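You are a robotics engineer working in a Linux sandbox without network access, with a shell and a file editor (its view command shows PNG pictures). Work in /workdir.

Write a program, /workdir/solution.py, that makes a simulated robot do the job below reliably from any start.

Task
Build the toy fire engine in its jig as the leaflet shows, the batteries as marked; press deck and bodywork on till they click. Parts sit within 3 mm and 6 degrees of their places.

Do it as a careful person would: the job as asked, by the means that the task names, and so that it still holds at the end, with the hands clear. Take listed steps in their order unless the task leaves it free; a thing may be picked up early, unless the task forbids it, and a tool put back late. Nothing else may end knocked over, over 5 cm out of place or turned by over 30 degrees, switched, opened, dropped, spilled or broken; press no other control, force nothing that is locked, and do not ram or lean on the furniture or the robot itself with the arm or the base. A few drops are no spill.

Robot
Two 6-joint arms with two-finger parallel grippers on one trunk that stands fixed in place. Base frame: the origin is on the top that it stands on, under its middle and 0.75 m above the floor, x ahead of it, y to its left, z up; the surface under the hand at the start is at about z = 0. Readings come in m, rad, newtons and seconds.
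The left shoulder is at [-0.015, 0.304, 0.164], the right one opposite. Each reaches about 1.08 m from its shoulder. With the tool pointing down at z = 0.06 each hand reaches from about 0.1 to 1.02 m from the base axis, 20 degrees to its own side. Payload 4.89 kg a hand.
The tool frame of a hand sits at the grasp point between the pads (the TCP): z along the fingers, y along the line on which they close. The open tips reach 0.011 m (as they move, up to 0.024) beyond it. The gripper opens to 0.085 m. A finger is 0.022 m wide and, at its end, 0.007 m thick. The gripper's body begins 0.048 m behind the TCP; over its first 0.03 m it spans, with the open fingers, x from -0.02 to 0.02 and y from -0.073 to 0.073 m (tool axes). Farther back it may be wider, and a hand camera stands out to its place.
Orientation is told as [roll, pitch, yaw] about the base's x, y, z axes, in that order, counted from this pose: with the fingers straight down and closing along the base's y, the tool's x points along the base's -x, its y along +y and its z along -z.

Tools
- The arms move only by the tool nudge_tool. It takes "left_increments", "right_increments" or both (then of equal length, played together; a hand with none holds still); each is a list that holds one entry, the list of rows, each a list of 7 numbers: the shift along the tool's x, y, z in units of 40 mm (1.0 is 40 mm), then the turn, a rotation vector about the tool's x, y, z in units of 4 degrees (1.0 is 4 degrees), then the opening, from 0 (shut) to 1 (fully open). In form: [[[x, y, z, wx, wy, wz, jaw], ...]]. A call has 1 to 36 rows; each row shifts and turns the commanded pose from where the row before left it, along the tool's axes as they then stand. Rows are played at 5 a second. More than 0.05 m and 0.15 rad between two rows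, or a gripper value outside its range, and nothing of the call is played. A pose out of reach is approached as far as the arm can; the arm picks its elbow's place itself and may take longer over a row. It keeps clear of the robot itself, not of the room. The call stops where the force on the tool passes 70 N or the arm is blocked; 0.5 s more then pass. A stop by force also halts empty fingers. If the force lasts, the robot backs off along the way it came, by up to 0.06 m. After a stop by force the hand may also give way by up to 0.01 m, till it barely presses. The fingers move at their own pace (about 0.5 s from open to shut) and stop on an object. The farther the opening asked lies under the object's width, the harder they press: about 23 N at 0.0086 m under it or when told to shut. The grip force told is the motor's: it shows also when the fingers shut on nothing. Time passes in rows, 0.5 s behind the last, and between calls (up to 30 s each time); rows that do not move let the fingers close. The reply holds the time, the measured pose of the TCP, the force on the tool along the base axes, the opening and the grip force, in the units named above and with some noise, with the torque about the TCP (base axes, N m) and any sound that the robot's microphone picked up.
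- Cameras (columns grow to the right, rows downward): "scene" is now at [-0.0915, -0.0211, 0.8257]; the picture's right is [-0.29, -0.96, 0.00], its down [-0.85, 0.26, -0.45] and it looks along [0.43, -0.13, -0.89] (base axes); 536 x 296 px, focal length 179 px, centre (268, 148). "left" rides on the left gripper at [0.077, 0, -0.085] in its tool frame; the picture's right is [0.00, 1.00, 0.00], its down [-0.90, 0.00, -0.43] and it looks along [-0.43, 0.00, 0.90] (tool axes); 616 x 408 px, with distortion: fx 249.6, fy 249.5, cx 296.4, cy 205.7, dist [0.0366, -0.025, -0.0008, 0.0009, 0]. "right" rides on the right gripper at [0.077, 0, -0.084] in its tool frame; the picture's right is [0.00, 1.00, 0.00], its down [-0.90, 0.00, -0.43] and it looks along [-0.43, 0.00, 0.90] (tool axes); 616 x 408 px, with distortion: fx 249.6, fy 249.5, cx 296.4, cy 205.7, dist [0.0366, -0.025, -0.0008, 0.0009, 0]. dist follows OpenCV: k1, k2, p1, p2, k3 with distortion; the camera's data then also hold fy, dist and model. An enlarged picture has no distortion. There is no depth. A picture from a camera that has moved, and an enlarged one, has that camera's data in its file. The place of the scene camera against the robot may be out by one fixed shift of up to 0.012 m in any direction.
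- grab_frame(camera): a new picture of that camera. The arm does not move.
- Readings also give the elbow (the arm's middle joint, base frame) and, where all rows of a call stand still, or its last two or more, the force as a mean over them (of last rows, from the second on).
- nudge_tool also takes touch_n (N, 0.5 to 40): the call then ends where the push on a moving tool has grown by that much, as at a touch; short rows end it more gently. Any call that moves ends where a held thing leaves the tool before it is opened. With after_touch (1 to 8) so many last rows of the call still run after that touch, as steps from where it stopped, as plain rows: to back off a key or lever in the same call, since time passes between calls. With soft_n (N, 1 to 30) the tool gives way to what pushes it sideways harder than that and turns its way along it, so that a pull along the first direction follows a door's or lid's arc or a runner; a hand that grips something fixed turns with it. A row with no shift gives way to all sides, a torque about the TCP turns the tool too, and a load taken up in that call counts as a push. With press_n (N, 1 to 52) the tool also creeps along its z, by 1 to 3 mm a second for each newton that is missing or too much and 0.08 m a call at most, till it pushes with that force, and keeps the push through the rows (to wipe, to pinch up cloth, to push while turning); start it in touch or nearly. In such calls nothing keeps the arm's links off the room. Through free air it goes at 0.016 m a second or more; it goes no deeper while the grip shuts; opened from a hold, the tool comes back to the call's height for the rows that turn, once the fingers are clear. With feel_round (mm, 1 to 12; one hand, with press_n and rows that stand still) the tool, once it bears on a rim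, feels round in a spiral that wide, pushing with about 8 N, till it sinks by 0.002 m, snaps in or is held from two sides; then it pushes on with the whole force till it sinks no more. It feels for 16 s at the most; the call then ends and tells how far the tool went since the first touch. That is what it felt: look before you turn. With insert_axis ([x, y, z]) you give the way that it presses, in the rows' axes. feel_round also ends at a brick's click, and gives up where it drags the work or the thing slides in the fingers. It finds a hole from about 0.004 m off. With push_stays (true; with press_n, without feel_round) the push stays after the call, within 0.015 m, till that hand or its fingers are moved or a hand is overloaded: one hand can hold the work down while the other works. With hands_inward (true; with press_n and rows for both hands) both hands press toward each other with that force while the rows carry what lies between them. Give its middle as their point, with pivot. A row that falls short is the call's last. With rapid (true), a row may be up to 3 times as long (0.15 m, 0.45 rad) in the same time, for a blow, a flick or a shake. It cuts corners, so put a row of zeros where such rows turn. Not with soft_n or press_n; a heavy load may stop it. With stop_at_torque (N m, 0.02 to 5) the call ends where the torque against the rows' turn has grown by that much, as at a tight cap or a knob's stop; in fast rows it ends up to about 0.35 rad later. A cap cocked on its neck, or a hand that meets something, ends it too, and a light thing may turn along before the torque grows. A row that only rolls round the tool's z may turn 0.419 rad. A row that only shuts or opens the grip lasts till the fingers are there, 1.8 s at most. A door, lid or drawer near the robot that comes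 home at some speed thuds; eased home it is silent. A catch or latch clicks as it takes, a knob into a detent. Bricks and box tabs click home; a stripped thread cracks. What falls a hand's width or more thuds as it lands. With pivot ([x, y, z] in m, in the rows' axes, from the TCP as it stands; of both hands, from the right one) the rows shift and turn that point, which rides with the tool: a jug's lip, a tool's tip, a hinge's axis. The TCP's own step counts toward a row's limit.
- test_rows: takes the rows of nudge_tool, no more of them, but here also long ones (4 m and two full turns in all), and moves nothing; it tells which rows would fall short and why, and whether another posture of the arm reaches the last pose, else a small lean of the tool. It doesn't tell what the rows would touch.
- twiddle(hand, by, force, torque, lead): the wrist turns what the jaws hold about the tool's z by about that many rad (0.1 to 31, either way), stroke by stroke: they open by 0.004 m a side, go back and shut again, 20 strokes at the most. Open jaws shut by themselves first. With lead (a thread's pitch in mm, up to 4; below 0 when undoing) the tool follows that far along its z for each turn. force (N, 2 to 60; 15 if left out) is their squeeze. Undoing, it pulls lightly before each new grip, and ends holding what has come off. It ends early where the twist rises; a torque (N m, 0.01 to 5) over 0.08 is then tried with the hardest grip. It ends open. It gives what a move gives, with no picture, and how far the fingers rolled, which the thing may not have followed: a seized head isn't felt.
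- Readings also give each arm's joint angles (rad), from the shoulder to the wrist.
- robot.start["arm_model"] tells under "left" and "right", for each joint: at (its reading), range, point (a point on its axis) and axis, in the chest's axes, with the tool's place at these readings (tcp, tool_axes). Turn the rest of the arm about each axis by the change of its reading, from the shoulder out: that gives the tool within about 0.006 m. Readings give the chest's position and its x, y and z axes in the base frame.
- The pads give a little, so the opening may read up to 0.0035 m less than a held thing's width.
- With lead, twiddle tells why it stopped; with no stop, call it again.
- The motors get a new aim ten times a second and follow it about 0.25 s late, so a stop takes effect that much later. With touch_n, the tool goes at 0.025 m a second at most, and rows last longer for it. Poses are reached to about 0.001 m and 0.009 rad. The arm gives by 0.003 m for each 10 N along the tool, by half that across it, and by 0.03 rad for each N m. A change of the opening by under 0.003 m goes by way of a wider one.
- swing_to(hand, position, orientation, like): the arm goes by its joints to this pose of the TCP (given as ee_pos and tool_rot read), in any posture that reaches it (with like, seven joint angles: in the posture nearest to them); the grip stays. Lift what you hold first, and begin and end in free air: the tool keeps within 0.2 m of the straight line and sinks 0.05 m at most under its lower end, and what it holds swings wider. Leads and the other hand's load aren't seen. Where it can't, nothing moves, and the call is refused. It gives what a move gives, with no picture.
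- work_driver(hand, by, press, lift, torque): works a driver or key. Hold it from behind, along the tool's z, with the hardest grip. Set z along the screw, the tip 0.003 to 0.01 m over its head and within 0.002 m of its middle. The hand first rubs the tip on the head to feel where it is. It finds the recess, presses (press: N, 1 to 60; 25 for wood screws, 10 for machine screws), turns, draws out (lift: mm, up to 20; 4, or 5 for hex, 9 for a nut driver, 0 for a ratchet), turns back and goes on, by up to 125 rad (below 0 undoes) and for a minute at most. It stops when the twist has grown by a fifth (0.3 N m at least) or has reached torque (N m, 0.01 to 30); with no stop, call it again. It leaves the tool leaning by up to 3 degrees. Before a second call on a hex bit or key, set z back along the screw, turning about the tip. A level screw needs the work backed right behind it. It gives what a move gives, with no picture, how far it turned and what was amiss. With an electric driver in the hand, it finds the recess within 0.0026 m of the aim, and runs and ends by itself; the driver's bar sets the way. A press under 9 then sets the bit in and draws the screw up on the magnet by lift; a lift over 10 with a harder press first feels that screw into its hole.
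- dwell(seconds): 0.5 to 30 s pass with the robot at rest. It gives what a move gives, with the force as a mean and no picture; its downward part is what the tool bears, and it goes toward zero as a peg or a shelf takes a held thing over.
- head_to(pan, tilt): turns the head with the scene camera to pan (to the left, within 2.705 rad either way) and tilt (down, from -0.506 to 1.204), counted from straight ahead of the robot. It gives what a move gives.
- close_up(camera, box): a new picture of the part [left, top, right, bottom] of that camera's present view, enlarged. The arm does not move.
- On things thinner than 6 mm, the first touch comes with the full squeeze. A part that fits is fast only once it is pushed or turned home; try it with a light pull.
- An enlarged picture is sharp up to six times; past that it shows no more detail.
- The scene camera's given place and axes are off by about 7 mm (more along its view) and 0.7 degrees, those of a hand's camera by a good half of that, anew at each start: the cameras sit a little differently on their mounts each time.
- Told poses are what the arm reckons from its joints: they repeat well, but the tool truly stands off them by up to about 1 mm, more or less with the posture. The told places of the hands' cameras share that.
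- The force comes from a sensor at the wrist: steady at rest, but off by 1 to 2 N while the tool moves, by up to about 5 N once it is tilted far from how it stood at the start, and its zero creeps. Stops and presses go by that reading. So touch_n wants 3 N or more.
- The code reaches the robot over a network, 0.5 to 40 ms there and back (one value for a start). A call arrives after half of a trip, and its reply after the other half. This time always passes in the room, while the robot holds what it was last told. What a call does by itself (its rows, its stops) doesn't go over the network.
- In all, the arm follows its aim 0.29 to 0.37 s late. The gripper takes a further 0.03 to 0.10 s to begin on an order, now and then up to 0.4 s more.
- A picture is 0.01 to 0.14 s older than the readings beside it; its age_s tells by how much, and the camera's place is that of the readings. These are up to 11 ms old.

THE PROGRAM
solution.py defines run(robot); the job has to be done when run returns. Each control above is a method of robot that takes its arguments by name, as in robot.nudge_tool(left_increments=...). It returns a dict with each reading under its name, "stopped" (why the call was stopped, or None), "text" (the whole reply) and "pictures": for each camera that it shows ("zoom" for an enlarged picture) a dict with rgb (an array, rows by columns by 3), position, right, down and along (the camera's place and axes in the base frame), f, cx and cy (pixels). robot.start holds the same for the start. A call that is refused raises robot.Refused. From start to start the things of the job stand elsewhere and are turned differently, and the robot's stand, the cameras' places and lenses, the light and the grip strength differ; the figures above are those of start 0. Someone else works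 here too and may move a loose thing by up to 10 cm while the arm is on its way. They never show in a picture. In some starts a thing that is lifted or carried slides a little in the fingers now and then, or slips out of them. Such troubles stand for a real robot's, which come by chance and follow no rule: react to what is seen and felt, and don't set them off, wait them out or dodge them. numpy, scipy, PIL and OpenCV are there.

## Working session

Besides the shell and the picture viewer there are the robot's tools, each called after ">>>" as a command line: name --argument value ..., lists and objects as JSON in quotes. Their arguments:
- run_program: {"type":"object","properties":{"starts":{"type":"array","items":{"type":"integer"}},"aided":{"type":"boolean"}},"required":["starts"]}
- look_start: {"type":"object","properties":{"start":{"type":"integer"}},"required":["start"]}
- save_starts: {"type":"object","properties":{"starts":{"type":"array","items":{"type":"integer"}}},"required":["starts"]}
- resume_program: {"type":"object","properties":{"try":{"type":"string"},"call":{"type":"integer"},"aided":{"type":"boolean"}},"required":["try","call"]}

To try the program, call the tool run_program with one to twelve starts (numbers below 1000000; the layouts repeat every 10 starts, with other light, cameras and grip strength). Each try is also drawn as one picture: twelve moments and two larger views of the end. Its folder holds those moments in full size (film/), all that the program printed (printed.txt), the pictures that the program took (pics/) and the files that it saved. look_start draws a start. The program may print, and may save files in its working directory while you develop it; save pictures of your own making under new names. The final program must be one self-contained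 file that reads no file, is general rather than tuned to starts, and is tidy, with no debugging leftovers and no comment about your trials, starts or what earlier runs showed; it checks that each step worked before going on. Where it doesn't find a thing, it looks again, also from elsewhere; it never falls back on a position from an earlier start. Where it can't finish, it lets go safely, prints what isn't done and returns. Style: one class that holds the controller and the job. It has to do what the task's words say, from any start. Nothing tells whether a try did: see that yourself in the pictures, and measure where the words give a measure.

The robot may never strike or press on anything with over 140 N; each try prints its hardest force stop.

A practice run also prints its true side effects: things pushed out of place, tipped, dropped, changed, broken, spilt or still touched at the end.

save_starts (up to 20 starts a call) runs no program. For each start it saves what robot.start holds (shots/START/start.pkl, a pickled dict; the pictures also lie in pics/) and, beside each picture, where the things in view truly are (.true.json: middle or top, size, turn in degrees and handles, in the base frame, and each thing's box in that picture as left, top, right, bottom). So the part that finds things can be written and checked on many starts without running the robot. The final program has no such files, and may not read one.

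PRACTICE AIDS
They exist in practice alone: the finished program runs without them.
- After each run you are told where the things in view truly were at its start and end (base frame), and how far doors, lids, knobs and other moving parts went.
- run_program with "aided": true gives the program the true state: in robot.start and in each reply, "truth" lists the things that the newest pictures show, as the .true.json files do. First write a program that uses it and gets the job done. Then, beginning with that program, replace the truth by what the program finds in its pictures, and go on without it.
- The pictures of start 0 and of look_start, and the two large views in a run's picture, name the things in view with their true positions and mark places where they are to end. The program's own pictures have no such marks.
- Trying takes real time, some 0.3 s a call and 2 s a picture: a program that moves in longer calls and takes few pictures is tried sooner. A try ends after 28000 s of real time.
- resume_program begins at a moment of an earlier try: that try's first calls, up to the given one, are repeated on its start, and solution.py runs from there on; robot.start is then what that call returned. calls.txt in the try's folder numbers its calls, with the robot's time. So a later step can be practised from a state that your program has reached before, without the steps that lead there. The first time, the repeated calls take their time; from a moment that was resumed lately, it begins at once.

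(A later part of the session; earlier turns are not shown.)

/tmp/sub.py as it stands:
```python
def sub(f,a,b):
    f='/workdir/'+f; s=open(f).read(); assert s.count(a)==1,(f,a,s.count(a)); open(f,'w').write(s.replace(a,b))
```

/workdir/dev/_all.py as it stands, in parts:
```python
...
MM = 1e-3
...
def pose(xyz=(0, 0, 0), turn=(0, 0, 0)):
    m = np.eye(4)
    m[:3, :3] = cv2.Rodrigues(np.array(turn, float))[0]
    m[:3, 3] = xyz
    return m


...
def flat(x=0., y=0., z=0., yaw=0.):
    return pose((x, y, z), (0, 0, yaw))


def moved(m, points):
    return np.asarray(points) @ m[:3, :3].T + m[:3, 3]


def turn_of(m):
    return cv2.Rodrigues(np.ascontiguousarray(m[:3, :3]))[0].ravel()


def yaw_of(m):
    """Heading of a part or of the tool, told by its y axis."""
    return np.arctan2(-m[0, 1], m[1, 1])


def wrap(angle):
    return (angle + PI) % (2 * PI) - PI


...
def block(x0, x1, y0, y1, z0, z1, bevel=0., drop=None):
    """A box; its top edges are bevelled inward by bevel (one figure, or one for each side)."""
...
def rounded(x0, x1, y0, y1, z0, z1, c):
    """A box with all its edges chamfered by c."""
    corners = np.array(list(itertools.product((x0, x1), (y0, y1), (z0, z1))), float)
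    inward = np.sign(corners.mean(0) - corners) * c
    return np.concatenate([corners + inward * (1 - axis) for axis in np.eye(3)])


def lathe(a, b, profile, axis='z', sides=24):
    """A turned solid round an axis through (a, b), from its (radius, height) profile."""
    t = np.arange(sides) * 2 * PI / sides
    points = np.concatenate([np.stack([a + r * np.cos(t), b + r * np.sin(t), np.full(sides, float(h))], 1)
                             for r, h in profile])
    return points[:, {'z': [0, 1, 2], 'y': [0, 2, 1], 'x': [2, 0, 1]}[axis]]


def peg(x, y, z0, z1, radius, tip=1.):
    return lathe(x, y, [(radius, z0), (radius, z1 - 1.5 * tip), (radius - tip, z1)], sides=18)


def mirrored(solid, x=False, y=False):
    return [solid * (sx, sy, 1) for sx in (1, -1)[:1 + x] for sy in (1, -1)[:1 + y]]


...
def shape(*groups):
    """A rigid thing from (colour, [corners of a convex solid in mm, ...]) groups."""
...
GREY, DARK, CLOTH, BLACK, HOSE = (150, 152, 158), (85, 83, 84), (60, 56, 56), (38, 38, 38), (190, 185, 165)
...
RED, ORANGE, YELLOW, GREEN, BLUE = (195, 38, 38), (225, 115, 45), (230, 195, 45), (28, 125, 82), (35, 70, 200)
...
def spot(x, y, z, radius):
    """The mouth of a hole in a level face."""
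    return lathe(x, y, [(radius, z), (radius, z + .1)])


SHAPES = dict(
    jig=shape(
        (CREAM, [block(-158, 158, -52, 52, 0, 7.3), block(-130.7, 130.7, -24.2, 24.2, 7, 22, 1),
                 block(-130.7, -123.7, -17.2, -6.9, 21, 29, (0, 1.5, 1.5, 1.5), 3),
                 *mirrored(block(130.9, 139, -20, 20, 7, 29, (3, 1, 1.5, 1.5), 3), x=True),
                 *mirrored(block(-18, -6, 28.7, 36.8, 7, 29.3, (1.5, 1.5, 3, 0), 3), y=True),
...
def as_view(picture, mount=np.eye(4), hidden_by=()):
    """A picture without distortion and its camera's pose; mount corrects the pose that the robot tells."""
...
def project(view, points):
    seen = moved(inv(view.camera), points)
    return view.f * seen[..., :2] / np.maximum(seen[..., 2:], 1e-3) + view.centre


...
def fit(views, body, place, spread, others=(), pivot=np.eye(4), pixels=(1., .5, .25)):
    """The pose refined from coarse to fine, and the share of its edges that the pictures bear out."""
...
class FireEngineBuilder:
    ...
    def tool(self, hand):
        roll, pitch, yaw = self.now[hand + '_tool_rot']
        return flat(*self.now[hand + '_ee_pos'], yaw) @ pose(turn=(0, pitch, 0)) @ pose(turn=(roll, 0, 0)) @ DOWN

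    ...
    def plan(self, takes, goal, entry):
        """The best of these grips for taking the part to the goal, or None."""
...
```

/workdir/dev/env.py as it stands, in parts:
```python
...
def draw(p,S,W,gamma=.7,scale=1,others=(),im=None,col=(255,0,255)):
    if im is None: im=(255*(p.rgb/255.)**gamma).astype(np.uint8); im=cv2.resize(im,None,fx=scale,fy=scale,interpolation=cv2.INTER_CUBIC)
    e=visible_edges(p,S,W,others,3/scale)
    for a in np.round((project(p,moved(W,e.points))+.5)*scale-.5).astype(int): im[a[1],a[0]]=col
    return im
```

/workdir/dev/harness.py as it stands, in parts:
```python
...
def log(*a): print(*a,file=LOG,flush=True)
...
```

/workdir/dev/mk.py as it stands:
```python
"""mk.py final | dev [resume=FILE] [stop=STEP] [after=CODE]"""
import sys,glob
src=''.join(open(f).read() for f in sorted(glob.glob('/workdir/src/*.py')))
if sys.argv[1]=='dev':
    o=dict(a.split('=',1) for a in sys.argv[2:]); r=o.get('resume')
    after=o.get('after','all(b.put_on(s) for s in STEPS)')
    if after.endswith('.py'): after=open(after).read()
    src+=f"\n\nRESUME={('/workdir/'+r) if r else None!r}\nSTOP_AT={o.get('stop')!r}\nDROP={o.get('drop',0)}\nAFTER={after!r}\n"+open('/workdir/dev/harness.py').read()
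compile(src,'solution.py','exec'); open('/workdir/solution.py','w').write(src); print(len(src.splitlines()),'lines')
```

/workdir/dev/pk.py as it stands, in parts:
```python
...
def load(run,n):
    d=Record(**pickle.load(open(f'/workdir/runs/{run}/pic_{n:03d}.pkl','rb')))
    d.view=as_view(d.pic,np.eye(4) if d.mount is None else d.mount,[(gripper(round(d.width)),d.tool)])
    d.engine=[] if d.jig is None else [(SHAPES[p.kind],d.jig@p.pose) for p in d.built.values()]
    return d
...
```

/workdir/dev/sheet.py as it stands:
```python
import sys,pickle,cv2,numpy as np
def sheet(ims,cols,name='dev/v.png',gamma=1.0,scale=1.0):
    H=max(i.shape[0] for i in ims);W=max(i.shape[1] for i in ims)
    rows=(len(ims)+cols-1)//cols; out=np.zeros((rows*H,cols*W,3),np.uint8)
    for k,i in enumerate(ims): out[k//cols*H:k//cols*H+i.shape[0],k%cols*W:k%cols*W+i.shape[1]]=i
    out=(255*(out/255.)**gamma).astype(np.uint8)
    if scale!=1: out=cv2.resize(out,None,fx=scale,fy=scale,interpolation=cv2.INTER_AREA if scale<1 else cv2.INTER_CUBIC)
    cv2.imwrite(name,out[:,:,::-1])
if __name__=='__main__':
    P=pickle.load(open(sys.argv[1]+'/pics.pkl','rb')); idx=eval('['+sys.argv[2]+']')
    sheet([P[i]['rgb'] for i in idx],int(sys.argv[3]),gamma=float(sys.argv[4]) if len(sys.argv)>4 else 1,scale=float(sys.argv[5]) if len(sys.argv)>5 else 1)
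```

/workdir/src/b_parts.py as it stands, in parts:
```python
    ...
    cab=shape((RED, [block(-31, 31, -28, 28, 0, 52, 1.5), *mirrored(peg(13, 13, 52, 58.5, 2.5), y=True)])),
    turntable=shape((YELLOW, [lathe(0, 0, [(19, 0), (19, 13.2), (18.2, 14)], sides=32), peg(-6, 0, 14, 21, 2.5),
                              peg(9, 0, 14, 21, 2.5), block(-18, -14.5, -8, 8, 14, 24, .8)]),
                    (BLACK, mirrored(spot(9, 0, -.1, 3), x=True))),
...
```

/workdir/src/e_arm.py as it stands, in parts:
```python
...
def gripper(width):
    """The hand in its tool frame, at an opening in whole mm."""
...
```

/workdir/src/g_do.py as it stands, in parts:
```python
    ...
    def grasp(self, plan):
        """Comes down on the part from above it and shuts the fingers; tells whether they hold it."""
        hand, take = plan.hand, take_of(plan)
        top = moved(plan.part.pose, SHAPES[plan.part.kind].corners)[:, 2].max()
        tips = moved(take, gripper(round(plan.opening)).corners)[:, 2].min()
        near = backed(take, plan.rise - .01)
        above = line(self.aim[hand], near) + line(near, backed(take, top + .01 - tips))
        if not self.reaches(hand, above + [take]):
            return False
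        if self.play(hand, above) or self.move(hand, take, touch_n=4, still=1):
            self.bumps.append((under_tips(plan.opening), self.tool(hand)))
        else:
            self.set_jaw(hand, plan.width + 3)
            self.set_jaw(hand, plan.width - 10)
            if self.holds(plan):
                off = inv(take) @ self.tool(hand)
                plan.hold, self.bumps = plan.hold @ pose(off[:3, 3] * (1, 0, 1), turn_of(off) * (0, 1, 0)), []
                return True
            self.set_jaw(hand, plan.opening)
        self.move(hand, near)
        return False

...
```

```bash
cd /workdir; cat > /tmp/t7.py <<'E'
import glob,pickle,sys,numpy as np
for r in sys.argv[1:]:
    f=sorted(glob.glob(r+'/pic_*.pkl'))[-1]; T=pickle.load(open(f,'rb'))['truth']
    D={t['name']:t for t in T}
    print(r[-3:],*[f"{k[:4]} {np.round(np.array(D[k]['centre'])[:2]*1000).astype(int)} {D[k]['yaw']:.0f}" for k in ('deck','tank body','turntable','ladder') if k in D])
E
python /tmp/t7.py runs/027_start14*; python - <<'E'
import pickle,glob
f=sorted(glob.glob('/workdir/runs/027_start145/pic_*.pkl'))[-1]
print([t['name'] for t in pickle.load(open(f,'rb'))['truth']])
E
sed -n '/== turntable/,/== lightbar/p' runs/027_start145/log.txt | cut -c1-200
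```

```text
140 deck [ 275 -282] -90 tank [ 275 -273] -90 turn [ 275 -223] -90 ladd [ 275 -291] -90
141 deck [ 274 -283] -90 tank [ 274 -273] -90 turn [ 275 -223] -91 ladd [ 273 -291] -91
142 deck [ 275 -583] -90 tank [ 275 -573] -90 turn [ 275 -523] -90 ladd [ 276 -591] -89
143 deck [276  18] -90 tank [276  28] -90 turn [276  78] -91 ladd [275  10] -90
144 deck [ 275 -284] -89 tank [ 275 -274] -90 turn [ 275 -224] -89 ladd [ 276 -292] -89
145 deck [276 116] -90 tank [276 126] -90 turn [276 176] -88 ladd [279 109] -88
146 deck [ 275 -282] -90 tank [ 275 -272] -90 turn [ 275 -222] -90 ladd [ 274 -290] -90
147 deck [ 274 -484] -90 tank [ 274 -474] -90 turn [ 274 -424] -90 ladd [ 274 -492] -90
148 deck [ 276 -283] -90 tank [ 276 -273] -90 turn [ 276 -223] -89 ladd [ 277 -291] -89
149 deck [ 275 -583] -90 tank [ 275 -573] -90 turn [ 275 -523] -90 ladd [ 274 -591] -91
['chassis', 'wheel axle', 'wheel axle', 'wheel axle', 'drive gearbox', 'penlight battery', 'penlight battery', 'bench seat', 'hose reel', 'hose reel', 'deck', 'cab', 'light bar', 'tank body', 'turntable', 'ladder']
== turntable (call 352, t 497, wall 519)
  PICK turntable left cost 1.3 lean 10 room 6.0 at (510.4,-177.3,0.0 y-178.5) goal (275.6,176.1,96.0 y-90.2) tilt 0 w 38
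354 t503.2 nudge l 22  (507.5,-177.0,93.7 y1.5) F [-0.5, -1.3, 0.5] w54.1 g0 
355 close_up left
   rec 355 turntable (510.4,-177.3,0.0 y-178.5) -> (510.2,-176.4,0.5 y178.5) q 0.50
   TRUE loose turntable [0.3, -0.4, -0.5] yaw 1.5 tilt 0
357 t505.2 nudge l 2  (507.0,-176.5,55.6 y-1.2) F [-0.5, -0.4, 0.4] w54.1 g0 
358 t507.2 nudge l 2 {'touch_n': 4} (506.6,-176.4,25.9 y-1.2) F [0.0, -0.7, 0.8] w54.1 g0 
359 t508.2 nudge l 1  (506.6,-176.3,25.9 y-1.7) F [0.0, -0.5, 0.6] w41.3 g0 
360 t509.2 nudge l 1  (506.6,-176.4,26.0 y-1.7) F [-0.5, -0.5, 0.7] w38.1 g26 
362 t514.8 nudge l 24  (275.9,173.2,142.0 y89.9) F [-0.3, 0.3, 0.0] w38.1 g26 
363 close_up left
   fit 363 turntable d [-0.3, -0.3, 0.0] [-0.0, -0.0, 0.0] q 0.49
   fit 363 turntable d [-0.1, -0.4, -0.2] [0.0, -0.0, 1.4] q 0.50
   fit 363 engine d [-0.6, -0.1, -0.1] [-0.0, -0.0, 0.3] q 0.65
   TRUE held turntable [0.1, -0.1, 0.5] yaw 2.1 tilt 1
364 t516.8 nudge l 2 {'touch_n': 6} (275.0,173.1,131.5 y89.9) F [-0.3, 0.1, 0.1] w38.1 g26 
365 t518.0 nudge l 3 {'touch_n': 5} (275.4,173.3,127.6 y89.9) F [-0.1, -0.1, 0.5] w38.1 g26 
366 t519.8 nudge l 20 {'touch_n': 3} (275.2,173.2,125.9 y89.9) F [-0.5, 0.5, 0.8] w38.1 g26 stopped in row 7 (left hand): TOUCH
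367 t521.4 nudge l 19 {'touch_n': 5} (275.4,173.3,125.3 y90.4) F [0.1, -1.1, -0.7] w38.1 g26 stopped in row 5 (left hand): TOUCH
368 t524.7 nudge l 19 {'touch_n': 7} (275.6,173.2,121.2 y90.3) F [-0.4, -0.1, 1.2] w38.1 g26 heard: snap | stopped in row 14 (left hand): TOUCH
  SET turntable True [0.5, 0.2, -0.2] calls 5
369 t526.0 nudge l 1  (275.6,173.2,121.2 y89.8) F [-0.3, 0.1, 0.6] w43.2 g0 
370 t527.2 nudge l 3  (275.1,173.0,163.2 y89.8) F [-0.9, -0.4, 0.2] w43.2 g0 
372 t528.6 nudge l 4  (276.0,170.5,204.1 y89.8) F [0.5, -0.9, -0.3] w85.1 g0 
373 close_up left
375 t530.7 nudge l 7  (310.6,208.1,191.6 y90.3) F [2.9, -1.9, -1.0] w85.1 g0 
376 close_up left
   fit 373 engine d [0.4, 0.0, -0.1] [-0.0, -0.0, 0.2] q 0.58
   fit 376 engine d [0.4, 1.0, -0.3] [-0.0, 0.0, 0.2] q 0.51
   fit 373 376 turntable d [0.1, 0.2, 0.6] [-0.3, -0.4, 1.4] q 0.56
   TRUE seated turntable [-1.1, 0.3, 0.0] yaw 1.2 tilt 0
== lightbar (call 376, t 531, wall 576)
```

```bash
cd /workdir; sed -n '/== ladder/,$p' runs/027_start145/log.txt | cut -c1-200; python - <<'E'
import pickle,glob
for n in (409,417,420):
  print([(t['name'],t['centre'],t['yaw']) for t in pickle.load(open(f'/workdir/runs/027_start145/pic_{n}.pkl','rb'))['truth'] if t['name'] in('ladder','turntable','tank body')])
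E
```

```text
== ladder (call 398, t 558, wall 623)
  PICK ladder left cost 0.2 lean 0 room 6.0 at (410.3,-137.7,0.4 y-71.6) goal (276.7,107.9,110.0 y-89.2) tilt 0 w 26
400 t564.1 nudge l 18  (398.4,-100.0,93.7 y-71.2) F [0.3, -0.4, 0.5] w42.4 g0 
401 close_up left
   rec 401 ladder (410.3,-137.7,0.4 y-71.6) -> (410.4,-137.3,1.0 y-71.8) q 0.64
   TRUE loose ladder [-0.4, -0.2, -1.0] yaw -0.2 tilt 0
403 t566.1 nudge l 2  (398.3,-99.0,45.0 y-71.7) F [0.6, -0.5, 0.0] w42.4 g0 
404 t567.6 nudge l 2 {'touch_n': 4} (398.5,-99.2,26.1 y-71.7) F [0.3, -0.4, 0.3] w42.4 g0 
405 t568.6 nudge l 1  (398.5,-99.2,26.0 y-71.7) F [0.3, -0.8, 0.4] w29.1 g0 
406 t569.6 nudge l 1  (398.5,-99.2,26.1 y-71.7) F [-0.1, -0.8, 0.6] w25.9 g25 
408 t573.9 nudge l 18  (276.0,147.8,180.3 y-89.3) F [0.1, -0.5, 0.0] w25.9 g25 
409 close_up left
   fit 409 ladder d [-0.4, 0.4, -0.0] [-0.0, -0.3, -0.0] q 0.58
   fit 409 ladder d [0.1, 0.4, -0.7] [0.0, -0.7, -0.1] q 0.58
   fit 409 ladder d [-0.2, 0.4, -0.3] [0.0, -0.4, -0.2] q 0.59
   fit 409 ladder d [0.1, 0.4, 0.1] [0.0, 0.8, -0.2] q 0.36
   fit 409 engine d [0.5, 0.6, -0.0] [-0.0, -0.0, 0.1] q 0.52
   TRUE held ladder [-1.1, 0.4, -0.3] yaw 0.3 tilt 0
410 t577.3 nudge l 3 {'touch_n': 6} (276.6,147.8,144.2 y-89.2) F [0.0, -1.1, 0.5] w25.9 g24 
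411 t579.3 nudge l 9 {'touch_n': 3} (276.6,147.8,140.5 y-89.2) F [-0.9, -0.7, 0.9] w25.9 g25 stopped in row 7 (left hand): TOUCH
412 t580.9 nudge l 5 {'touch_n': 6} (276.9,147.1,137.2 y-88.9) F [-2.5, 1.4, 0.9] w25.9 g25 
  SET ladder True [0.2, -0.2, 2.1] calls 3
413 t581.9 nudge l 1  (276.9,147.1,137.1 y-88.9) F [0.2, -0.6, 0.4] w31.2 g0 
414 t583.0 nudge l 3  (276.7,147.3,179.4 y-88.9) F [0.1, -0.6, -0.2] w31.2 g0 
416 t584.5 nudge l 4  (276.8,113.0,211.9 y-88.8) F [-0.3, -0.2, -0.8] w85.1 g0 
417 close_up left
419 t586.5 nudge l 7  (242.6,74.9,199.4 y-89.2) F [-2.5, 1.7, 1.0] w85.1 g0 
420 close_up left
   fit 417 engine d [0.8, 0.6, 0.2] [-0.0, -0.0, 0.1] q 0.60
   fit 420 engine d [-0.3, 0.3, -0.1] [-0.0, -0.0, 0.0] q 0.42
   fit 417 420 ladder d [-0.3, 1.7, 1.4] [-0.0, -0.3, 1.4] q 0.69
   fit 417 420 ladder d [-0.2, 1.1, 1.1] [0.0, -0.2, 1.4] q 0.54
   fit 417 420 ladder d [-0.2, 1.4, 1.2] [-0.0, -0.3, 1.4] q 0.58
   fit 417 420 ladder d [-0.3, 2.0, 1.4] [0.0, -0.3, 1.4] q 0.59
   fit 417 420 ladder d [-0.3, 2.3, 1.5] [-0.1, -0.4, 1.3] q 0.57
   TRUE seated ladder [-1.0, 2.4, 1.9] yaw 1.2 tilt 0
check failed ladder 420
422 t591.4 nudge l 7  (275.2,173.6,196.0 y-89.2) F [0.3, -0.6, -0.6] w0.0 g24 
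423 t593.4 nudge l 2 {'touch_n': 5} (275.7,174.1,161.5 y-89.2) F [0.3, -0.8, 0.5] w0.0 g24 
424 t595.0 nudge l 5 {'touch_n': 5} (275.8,174.1,152.0 y-89.2) F [0.0, -0.8, 0.7] w0.0 g23 
425 t598.4 nudge l 20 {'touch_n': 3} (275.7,174.1,146.3 y-89.2) F [0.1, -1.0, 0.4] w0.0 g24 heard: snap | stopped in row 15 (left hand): TOUCH
426 t599.6 nudge l 3  (275.7,174.1,196.3 y-89.2) F [0.2, -0.8, -0.7] w0.0 g24 
pressed ladder True 1 -> 0 426
428 t603.6 nudge l 17  (453.5,565.2,358.7 y20.3) F [0.2, -1.1, -0.7] w85.1 g0 
calls 428 t 603.6 wall 686
[('tank body', [0.276, 0.127, 0.081], -90.0), ('turntable', [0.276, 0.177, 0.108], -88.0), ('ladder', [0.277, 0.109, 0.161], -89.0)]
[('tank body', [0.276, 0.126, 0.081], -90.0), ('turntable', [0.276, 0.176, 0.108], -88.0), ('ladder', [0.279, 0.109, 0.118], -88.0)]
[('tank body', [0.276, 0.126, 0.081], -90.0), ('turntable', [0.276, 0.176, 0.108], -88.0), ('ladder', [0.279, 0.109, 0.118], -88.0)]
```

```bash
cd /workdir; cat src/c_vision.py | sed -n 60,192p; grep -n "def recognise" -A32 src/d_find.py; cat dev/env.py
```

```text
                continue
            normals = solid.planes[:, :3]
            slope = way[near] @ normals.T + 1e-12
            t = -(normals @ local[:3, 3] + solid.planes[:, 3]) / slope
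            entry = np.where(slope < 0, t, -1)
            face, entry = entry.argmax(1), entry.max(1)
            hit = (entry > 0) & (entry < np.where(slope > 0, t, np.inf).min(1)) & (entry < depth[near])
            depth[near[hit]] = entry[hit]
            shade = .55 + .45 * np.clip(normals[face[hit]] @ place[2, :3], -.3, 1)
            colour[near[hit]] = np.outer(shade, solid.colour)
    return depth, colour


def visible_edges(view, body, place, others=(), spacing=4.):
    """Points on the edges that the camera should see, each with its direction and its expected colour step."""
    a, b = body.edges.transpose(1, 0, 2)
    facing = np.einsum('ekj,ej->ek', body.flanks, moved(inv(place), view.camera[:3, 3]) - a) > 0
    sharp = body.flanks.prod(1).sum(1) < .92
    a, b = body.edges[(facing[:, 0] != facing[:, 1]) | (sharp & facing.all(1))].transpose(1, 0, 2)
    span = project(view, moved(place, b)) - project(view, moved(place, a))
    length = norm(span, axis=1) + 1e-9
    count = np.clip(np.round(length / spacing), 1, 300).astype(int)
    of = np.repeat(np.arange(len(a)), count)
    along = (np.arange(len(of)) - (np.cumsum(count) - count)[of] + .5) / count[of]
    points = a[of] + (b - a)[of] * along[:, None]
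    pixels = project(view, moved(place, points))
    depth = moved(inv(view.camera) @ place, points)[:, 2]
    inside = (depth > .03) & in_frame(view, pixels)
    of, points, pixels, depth = of[inside], points[inside], pixels[inside], depth[inside]
    across = (span / length[:, None])[of] @ QUARTER
    nearest, colour = cast(view, [(body, place), *others],
                           np.concatenate([pixels + k * across for k in (-.8, 0, .8)]))
    nearest = np.minimum(nearest.reshape(3, -1)[1], cast(view, view.hidden_by, pixels)[0])
    colour = tone(colour).reshape(3, -1, 3)
    step = colour[2] - colour[0]
    contrast = norm(step, axis=1)
    weight = np.minimum(1, length / count / spacing)[of] * np.minimum(1, contrast / .5)
    keep = (nearest > depth - .3 * MM) & (contrast > .15)
    ways = np.array([(1, 1, 1), (-.8, .8, .8)])[:1 + (body.solids[0].colour == GLOSS), None]
    return Record(points=points[keep], across=across[keep], weight=weight[keep],
                  steps=ways * step[keep] / contrast[keep, None])


def edge_profiles(view, edges, place, reach):
    """How strongly the picture steps as expected, at each whole pixel from -reach to reach across the edges."""
    line = (project(view, moved(place, edges.points))[:, None]
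            + np.arange(-reach - 1, reach + 2)[:, None] * edges.across[:, None])
    total = sum(cv2.remap(view.tone, (line + k * edges.across[:, None] @ QUARTER).astype(np.float32), None,
                          cv2.INTER_LINEAR, borderMode=cv2.BORDER_REPLICATE) for k in (-1.5, 0, 1.5))
    return np.einsum('nkc,snc->snk', total[:, 2:] - total[:, :-2], edges.steps).max(0) / 3


def edge_offsets(view, edges, place, reach):
    """For each edge point, how far off (pixels) the matching step lies and how clear it is (0 to 1)."""
    g = edge_profiles(view, edges, place, reach + 1)
    offsets = np.arange(-reach, reach + 1)
    left, mid, right = g[:, :-2], g[:, 1:-1], g[:, 2:]
    clear = np.where((mid >= left) & (mid > right) & (mid > .04), mid / (np.abs(mid) + .15), 0)
    at = np.arange(len(g)), (clear * np.exp(-(offsets / reach) ** 2)).argmax(1)
    fraction = .5 * (left - right)[at] / np.minimum((left - 2 * mid + right)[at], -1e-6)
    return offsets[at[1]] + np.clip(fraction, -1, 1), clear[at]


def edge_slopes(view, edges, place, frame):
    """Pixels that each edge point moves across its edge, for a shift along or a turn about the frame's axes."""
    seen, frame = moved(inv(view.camera) @ place, edges.points), inv(view.camera) @ frame
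    g = np.column_stack([edges.across, -(edges.across * seen[:, :2]).sum(1) / seen[:, 2]]) * view.f / seen[:, 2:]
    return np.hstack([g @ frame[:3, :3], np.cross(seen - frame[:3, 3], g) @ frame[:3, :3]])


def search(view, body, place, spans, others=(), pivot=np.eye(4)):
    """The best pose on a grid round place; spans are its half sizes along and about the pivot's axes."""
    view = coarser(view, place, 1.)
    edges = visible_edges(view, body, place, others)
    if len(edges.weight) < 8:
        return place
    slopes = edge_slopes(view, edges, place, place @ pivot)
    travel = np.abs(slopes).max(0) * spans
    steps = np.array(list(itertools.product(*[span * np.linspace(-1, 1, 2 * min(int(pixels / 1.5), 10) + 1)
                                              if pixels >= 1.5 else [0.] for span, pixels in zip(spans, travel)])))
    reach = int(travel.sum()) + 2
    g = np.maximum(edge_profiles(view, edges, place, reach), 0)
    g = cv2.blur(g / (g + .15), (3, 1)) * edges.weight[:, None]
    score = sum(row[np.round(steps @ slope).astype(int) + reach] for row, slope in zip(g, slopes))
    return place @ pivot @ twist(steps[np.argmax(score)]) @ inv(pivot)


def robust_step(slopes, offsets, weight, reach, spread, so_far):
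    """Least squares that ignores stray edges and keeps within the spread of where the fit began."""
    step, stiff = np.zeros(len(spread)), np.diag(1 / (np.array(spread, float) + 1e-7) ** 2)
    for _ in range(5):
        w = weight / (1 + ((offsets - slopes @ step) / (.6 * reach)) ** 2) ** 2
        step = np.linalg.solve(slopes.T @ (slopes * w[:, None]) + 4 * stiff,
                               slopes.T @ (w * offsets) - 4 * stiff @ so_far)
    return step


def fit(views, body, place, spread, others=(), pivot=np.eye(4), pixels=(1., .5, .25)):
    """The pose refined from coarse to fine, and the share of its edges that the pictures bear out."""
    so_far, shares = np.zeros(6), []
    for pixel in pixels:
        levels = [coarser(view, place, pixel) for view in views]
        levels = [(level, visible_edges(level, body, place, others)) for level in levels]
        levels = [(level, edges) for level, edges in levels if len(edges.weight) >= 8]
        if not levels:
            return place, 0.
        for reach in (3, 2, 2):
            found = [(*edge_offsets(level, edges, place, reach), edge_slopes(level, edges, place, place @ pivot),
                      edges.weight) for level, edges in levels]
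            offsets, clear, slopes, weight = map(np.concatenate, zip(*found))
            step = robust_step(slopes, offsets, weight * clear, reach, spread, so_far)
            so_far += step
            place = place @ pivot @ twist(step) @ inv(pivot)
        shares.append(np.average(clear * np.exp(-(offsets - slopes @ step) ** 2 / 2), weights=weight))
    return place, float(np.mean(shares))


def share_in_sight(view, body, place):
    points = moved(place, body.outline)
    pixels = project(view, points)
    clear = cast(view, view.hidden_by, pixels)[0] > moved(inv(view.camera), points)[:, 2]
    return np.mean(in_frame(view, pixels) & clear)


def solve_mount(seen, jig, doubt):
    """The camera's error on its mount and the jig's pose, from (told camera pose, jig as that camera saw it)."""
    def misfit(x):
        errors = [inv(jig @ flat(*x[6:8], 0, x[8])) @ told @ twist(x[:6]) @ local for told, local in seen]
        return np.concatenate([*[np.append(e[:3, 3] / (.5 * MM), turn_of(e) / (.015, .002, .001)) for e in errors],
                               x[:3] / .005, x[3:6] / .004, x[6:] / doubt])

    x = least_squares(misfit, np.zeros(9), x_scale=.01).x
    return twist(x[:6]), jig @ flat(*x[6:8], 0, x[8])
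147:def recognise(view, kind, place, others=(), shift=12 * MM, all_ways=True):
148-    """The pose near place at which a thing at rest fits the picture best, and how well (0 to 1)."""
149-    body, ways = SHAPES[kind], LOOKS[kind][2]
150-    turn = 0 if kind == 'reel' else min(PI / ways if ways > 2 else 1, .012 / (body.high - body.low).max() + .03)
151-    sway = .05 if kind == 'axle' else 0
152-
153-    def refined(start, shift):
154-        upright = inv(start) @ flat(*start[:3, 3], yaw_of(start))
155-        start = search(view, body, start, (shift, shift, 0, 0, 0, turn * bool(shift)), others, upright)
156-        return fit([view], body, start, (5 * MM, 5 * MM, (2 if sway else .4) * MM, sway, 0, turn), others, upright)
157-
158-    found = [refined(flat(*place[:3, 3], 2 * PI * way / ways) @ shifted(place, -place[:3, 3]), shift)
159-             for way in range(ways if all_ways else 1)]
160-    found += [refined(start, 0) for near, _ in found for start in rungs_off(kind, near)]
161-    return ranked(found, [view], body, others)[0]
162-
163-
164-def relief(scene):
165-    """For each cell of the bench, how high a scene of (shape, pose) stands there."""
166-    heights = np.zeros(BENCH_CELLS, np.float32)
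167-    solids = [moved(place, solid.corners) for body, place in scene for solid in body.solids]
168-    for points in sorted(solids, key=lambda points: points[:, 2].max()):
169-        cells = (points[:, :2] - BENCH_CORNER)[:, ::-1] / CELL
170-        cv2.fillConvexPoly(heights, cv2.convexHull(np.round(cells).astype(np.int32)), points[:, 2].max())
171-    return cv2.erode(heights, np.ones((3, 3)))
172-
173-
174-def sampled(picture, at):
175-    return cv2.remap(picture, at.astype(np.float32), None, cv2.INTER_LINEAR)
176-
177-
178-def at_cells(grid, points):
179-    return sampled(grid, (points[..., :2] - BENCH_CORNER)[..., ::-1] / CELL)
import sys,pickle,glob,time; sys.path.insert(0,'/workdir/dev')
from sheet import sheet
_src=''.join(open(_f).read() for _f in sorted(glob.glob('/workdir/src/*.py'))); open('/workdir/dev/_all.py','w').write(_src); exec(compile(_src,'/workdir/dev/_all.py','exec'))
NAMES={'chassis':'chassis','wheel axle':'axle','drive gearbox':'gearbox','penlight battery':'battery','bench seat':'seat','hose reel':'reel','deck':'deck','cab':'cab','light bar':'lightbar','tank body':'tank','turntable':'turntable','ladder':'ladder'}
def true_pose(t):
    k=NAMES[t['name']]; m=flat(t['centre'][0],t['centre'][1],{'battery':.005}.get(k,0),np.radians(t['yaw']))
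    return k,(m@flat(-.003) if k=='deck' else m)
def draw(p,S,W,gamma=.7,scale=1,others=(),im=None,col=(255,0,255)):
    if im is None: im=(255*(p.rgb/255.)**gamma).astype(np.uint8); im=cv2.resize(im,None,fx=scale,fy=scale,interpolation=cv2.INTER_CUBIC)
    e=visible_edges(p,S,W,others,3/scale)
    for a in np.round((project(p,moved(W,e.points))+.5)*scale-.5).astype(int): im[a[1],a[0]]=col
    return im
```

View /workdir/runs/027_start145/fit_355.png

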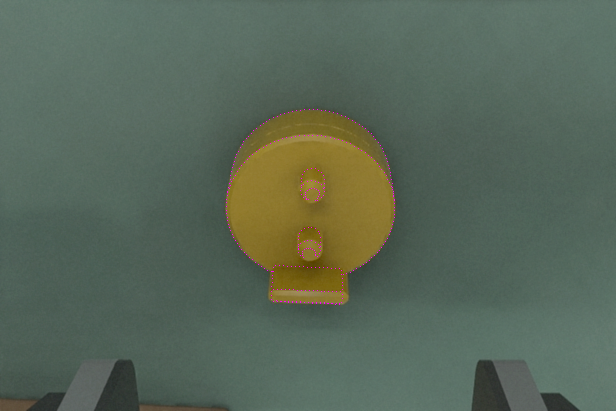

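```bash
cd /workdir; cat > /tmp/t8.py <<'E'
exec(open('/workdir/dev/env.py').read())
import re
def load(run,n):
    d=pickle.load(open(f'/workdir/runs/{run}/pic_{n:03d}.pkl','rb'))
    return as_view(d['pic'],d['mount'],[(gripper(round(d['width'])),d['tool'])]),d
def cases():
    for f in sorted(glob.glob('/workdir/runs/*/log.txt')):
        t=open(f).read()
        for m in re.finditer(r'rec (\d+) turntable \S+ \S+ -> \((\S+),(\S+),(\S+) y(\S+)\) q (\S+)\n(?:   rec.*\n)*   TRUE loose turntable .* yaw (\S+) tilt 0',t):
            yield f.split('/')[-2],int(m[1]),flat(float(m[2])*MM,float(m[3])*MM,float(m[4])*MM,np.radians(float(m[5]))),float(m[7])
if __name__=='__main__':
    C=list(cases()); print(len(C),[(c[0][-7:],c[3]) for c in C])
    ims=[]
    for run,n,P,e in [c for c in C if c[0] in('027_start145','027_start143')]:
        v,d=load(run,n); c=project(v,moved(P,[[0,0,.014]]))[0]
        raw=cv2.resize((255*np.clip(v.rgb/v.rgb.max()*1.2,0,1)).astype(np.uint8),None,fx=3,fy=3,interpolation=cv2.INTER_CUBIC)
        im=draw(v,SHAPES['turntable'],P,scale=3,im=raw.copy())
        x,y=(c*3).astype(int); s=np.s_[max(y-340,0):y+340,max(x-340,0):x+340]
        ims.append(np.hstack([raw[s],im[s]]))
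    cv2.imwrite('/tmp/tt.png',np.vstack(ims)[...,::-1])
E
python /tmp/t8.py
```

```text
37 [('_start2', 0.5), ('_start1', -0.5), ('_start0', 0.4), ('_start1', -0.3), ('_start3', -1.0), ('_start4', 0.2), ('_start6', -0.4), ('_start7', 0.3), ('_start7', -0.2), ('_start9', 0.5), ('tart112', -0.1), ('tart114', 0.1), ('tart115', 0.0), ('tart117', -0.0), ('tart117', -0.2), ('tart118', -0.4), ('tart110', -0.0), ('tart110', 0.6), ('tart111', -0.4), ('tart113', -1.2), ('tart116', -0.6), ('tart116', -0.3), ('tart118', -0.6), ('tart119', -0.9), ('tart122', 0.1), ('tart122', -0.2), ('tart138', -1.4), ('tart140', 0.4), ('tart141', -0.6), ('tart142', 0.2), ('tart143', -1.7), ('tart144', -0.0), ('tart145', 1.5), ('tart146', -0.3), ('tart147', -0.2), ('tart148', -0.4), ('tart149', -0.3)]
```

View /tmp/tt.png

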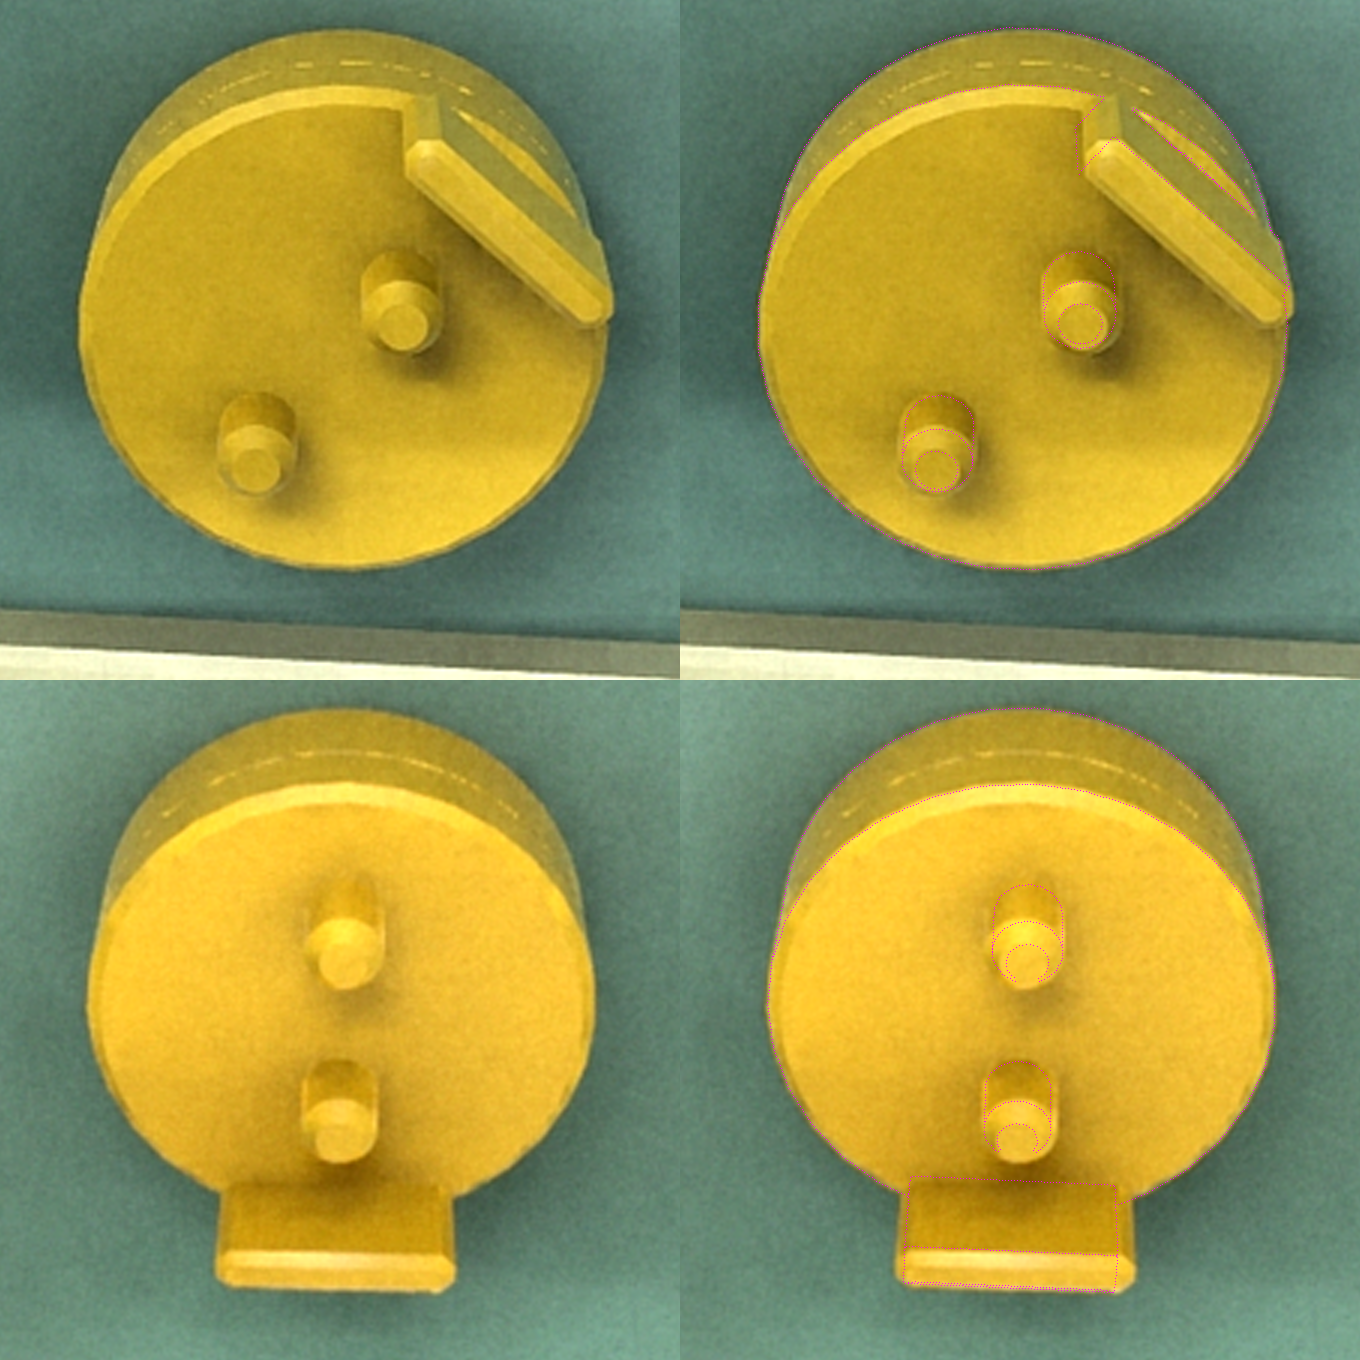

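```bash
cd /workdir; export OMP_NUM_THREADS=1 OPENBLAS_NUM_THREADS=1; cat > /tmp/t9.py <<'E'
__name__='x'
exec(open('/tmp/t8.py').read())
C=list(cases()); V=[load(r,n)[0] for r,n,_,_ in C]
def model(p):
    return shape((YELLOW,[lathe(0,0,[(p['R'],0),(p['R'],p['H']-p['cd']),(p['R']-p['cd'],p['H'])],sides=32),peg(p['a'],0,14,p['pz'],p['pr'],p['tip']),peg(p['b'],0,14,p['pz'],p['pr'],p['tip']),rounded(p['x0'],p['x1'],-p['w'],p['w'],12,p['z'],p['c'])]),(BLACK,mirrored(spot(9,0,-.1,3),x=True)))
def ev(p,sub=slice(None)):
    S=model(p); E=[];Q=[]
    for (r,n,P,e),v in list(zip(C,V))[sub]:
        new,q=fit([v],S,P,(5*MM,5*MM,.4*MM,0,0,.35),pixels=(.5,.25)); E.append(e-np.degrees(wrap(yaw_of(new)-yaw_of(P)))); Q.append(q)
    return np.mean(Q),np.array(E)
p=dict(R=19,H=14,cd=1,a=-6,b=9,pz=21,pr=2.75,tip=1,x0=-18,x1=-14.5,w=9,z=24,c=1)
q,E=ev(p); print(round(q,3),E.mean().round(2),E.std().round(2),np.abs(E).max().round(2),flush=True)
sub=slice(0,None,2); q=ev(p,sub)[0]
for st in (.3,.15):
  for k in p:
    for s in (st,-st):
        ok=False
        for _ in range(4):
            p2=dict(p,**{k:round(p[k]+s,2)}); q2=ev(p2,sub)[0]
            if q2>q+.0005: p,q,ok=p2,q2,True
            else: break
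        if ok: break
  q_,E=ev(p); print(p,round(q_,3),E.mean().round(2),E.std().round(2),np.abs(E).max().round(2),flush=True)
E
timeout 550 python /tmp/t9.py
```

```text
0.547 -0.12 0.3 0.78
{'R': 19, 'H': 14, 'cd': 1, 'a': -6, 'b': 9, 'pz': 20.7, 'pr': 2.75, 'tip': 1, 'x0': -18, 'x1': -14.5, 'w': 9, 'z': 24.3, 'c': 1} 0.551 -0.13 0.31 0.75
{'R': 19, 'H': 14, 'cd': 1, 'a': -6, 'b': 9, 'pz': 20.7, 'pr': 2.75, 'tip': 1, 'x0': -18, 'x1': -14.5, 'w': 9, 'z': 24.3, 'c': 1} 0.551 -0.13 0.31 0.75
```

```bash
cd /workdir; PYTHONPATH=/tmp python - <<'E'
from sub import sub
sub('src/b_parts.py','''[lathe(0, 0, [(19, 0), (19, 13.2), (18.2, 14)], sides=32), peg(-6, 0, 14, 21, 2.5),
                              peg(9, 0, 14, 21, 2.5), block(-18, -14.5, -8, 8, 14, 24, .8)]),''','''[lathe(0, 0, [(19, 0), (19, 13), (18, 14)], sides=32), peg(-6, 0, 14, 20.8, 2.75),
                              peg(9, 0, 14, 20.8, 2.75), rounded(-18, -14.5, -9, 9, 12, 24.2, 1)]),''')
sub('src/g_do.py','''                off = inv(take) @ self.tool(hand)
                plan.hold, self.bumps = plan.hold @ pose(off[:3, 3] * (1, 0, 1), turn_of(off) * (0, 1, 0)), []
''','''                off, stays_turned = inv(take) @ self.tool(hand), plan.part.kind == 'turntable'
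                plan.hold = plan.hold @ pose(off[:3, 3] * (1, 0, 1), turn_of(off) * (0, 1, stays_turned))
                self.bumps = []
''')
E
export OMP_NUM_THREADS=1 OPENBLAS_NUM_THREADS=1; cat > /tmp/t10.py <<'E'
__name__='x'
exec(open('/tmp/t8.py').read())
def cases(kind):
    for f in sorted(glob.glob('/workdir/runs/027*/log.txt')):
        t=open(f).read()
        for m in re.finditer(r'rec (\d+) %s \S+ \S+ -> \((\S+),(\S+),(\S+) y(\S+)\) q (\S+)\n(?:   rec.*\n)*   TRUE loose %s .* yaw (\S+) tilt 0'%(kind,kind),t):
            yield f.split('/')[-2],int(m[1]),flat(float(m[2])*MM,float(m[3])*MM,float(m[4])*MM,np.radians(float(m[5]))),float(m[6])
ims=[]
for kind in sys.argv[1:]:
    C=sorted(cases(kind),key=lambda c:-c[3]); print(kind,[c[3] for c in C])
    run,n,P,e=C[1]; v,d=load(run,n); S=SHAPES[kind]; px=project(v,moved(P,S.corners)); lo,hi=px.min(0)-8,px.max(0)+8
    sc=int(max(1,min(5,700//(hi-lo).max())))
    raw=cv2.resize((255*np.clip(v.rgb/v.rgb.max(),0,1)**.7).astype(np.uint8),None,fx=sc,fy=sc,interpolation=cv2.INTER_CUBIC)
    im=draw(v,S,P,scale=sc,im=raw.copy()); lo=np.maximum(lo*sc,0).astype(int); hi=(hi*sc).astype(int)
    t=np.zeros((700,700,3),np.uint8); c=im[lo[1]:hi[1],lo[0]:hi[0]][:700,:700]; t[:c.shape[0],:c.shape[1]]=c; ims.append(t)
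cv2.imwrite('/tmp/tt.png',np.vstack([np.hstack(ims[:2]),np.hstack(ims[2:4])])[...,::-1])
E
python /tmp/t10.py seat lightbar cab tank
```

```text
seat [0.56, 0.55, 0.54, 0.53, 0.52, 0.51, 0.49, 0.42, 0.42, 0.4, 0.39, 0.37, 0.36]
lightbar [0.58, 0.58, 0.57, 0.56, 0.56, 0.55, 0.52, 0.52, 0.51, 0.39, 0.36]
cab [0.73, 0.72, 0.72, 0.71, 0.71, 0.7, 0.7, 0.69, 0.61, 0.59]
tank [0.79, 0.71, 0.71, 0.69, 0.69, 0.68, 0.66, 0.65, 0.64, 0.62, 0.57, 0.02]
```

View /tmp/tt.png

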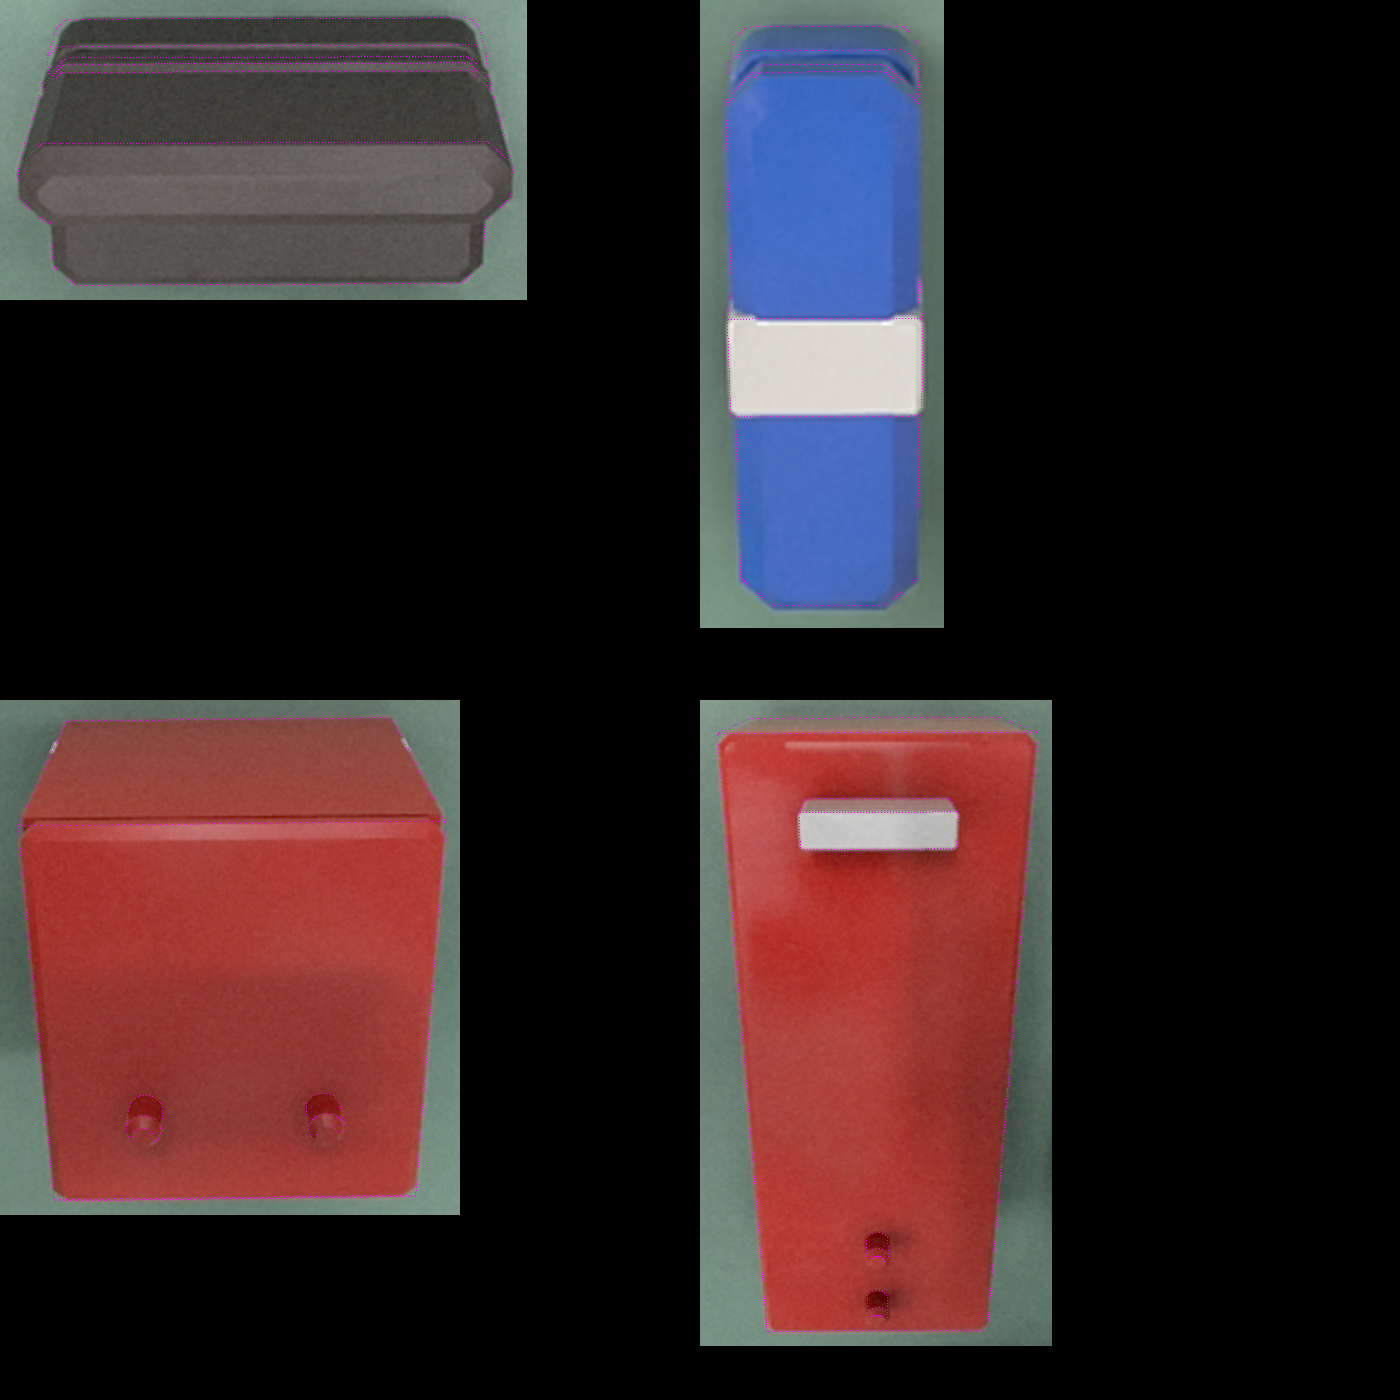

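```bash
cd /workdir; awk 'length>120' src/*.py; python dev/mk.py dev
```

```text
2039 lines
```

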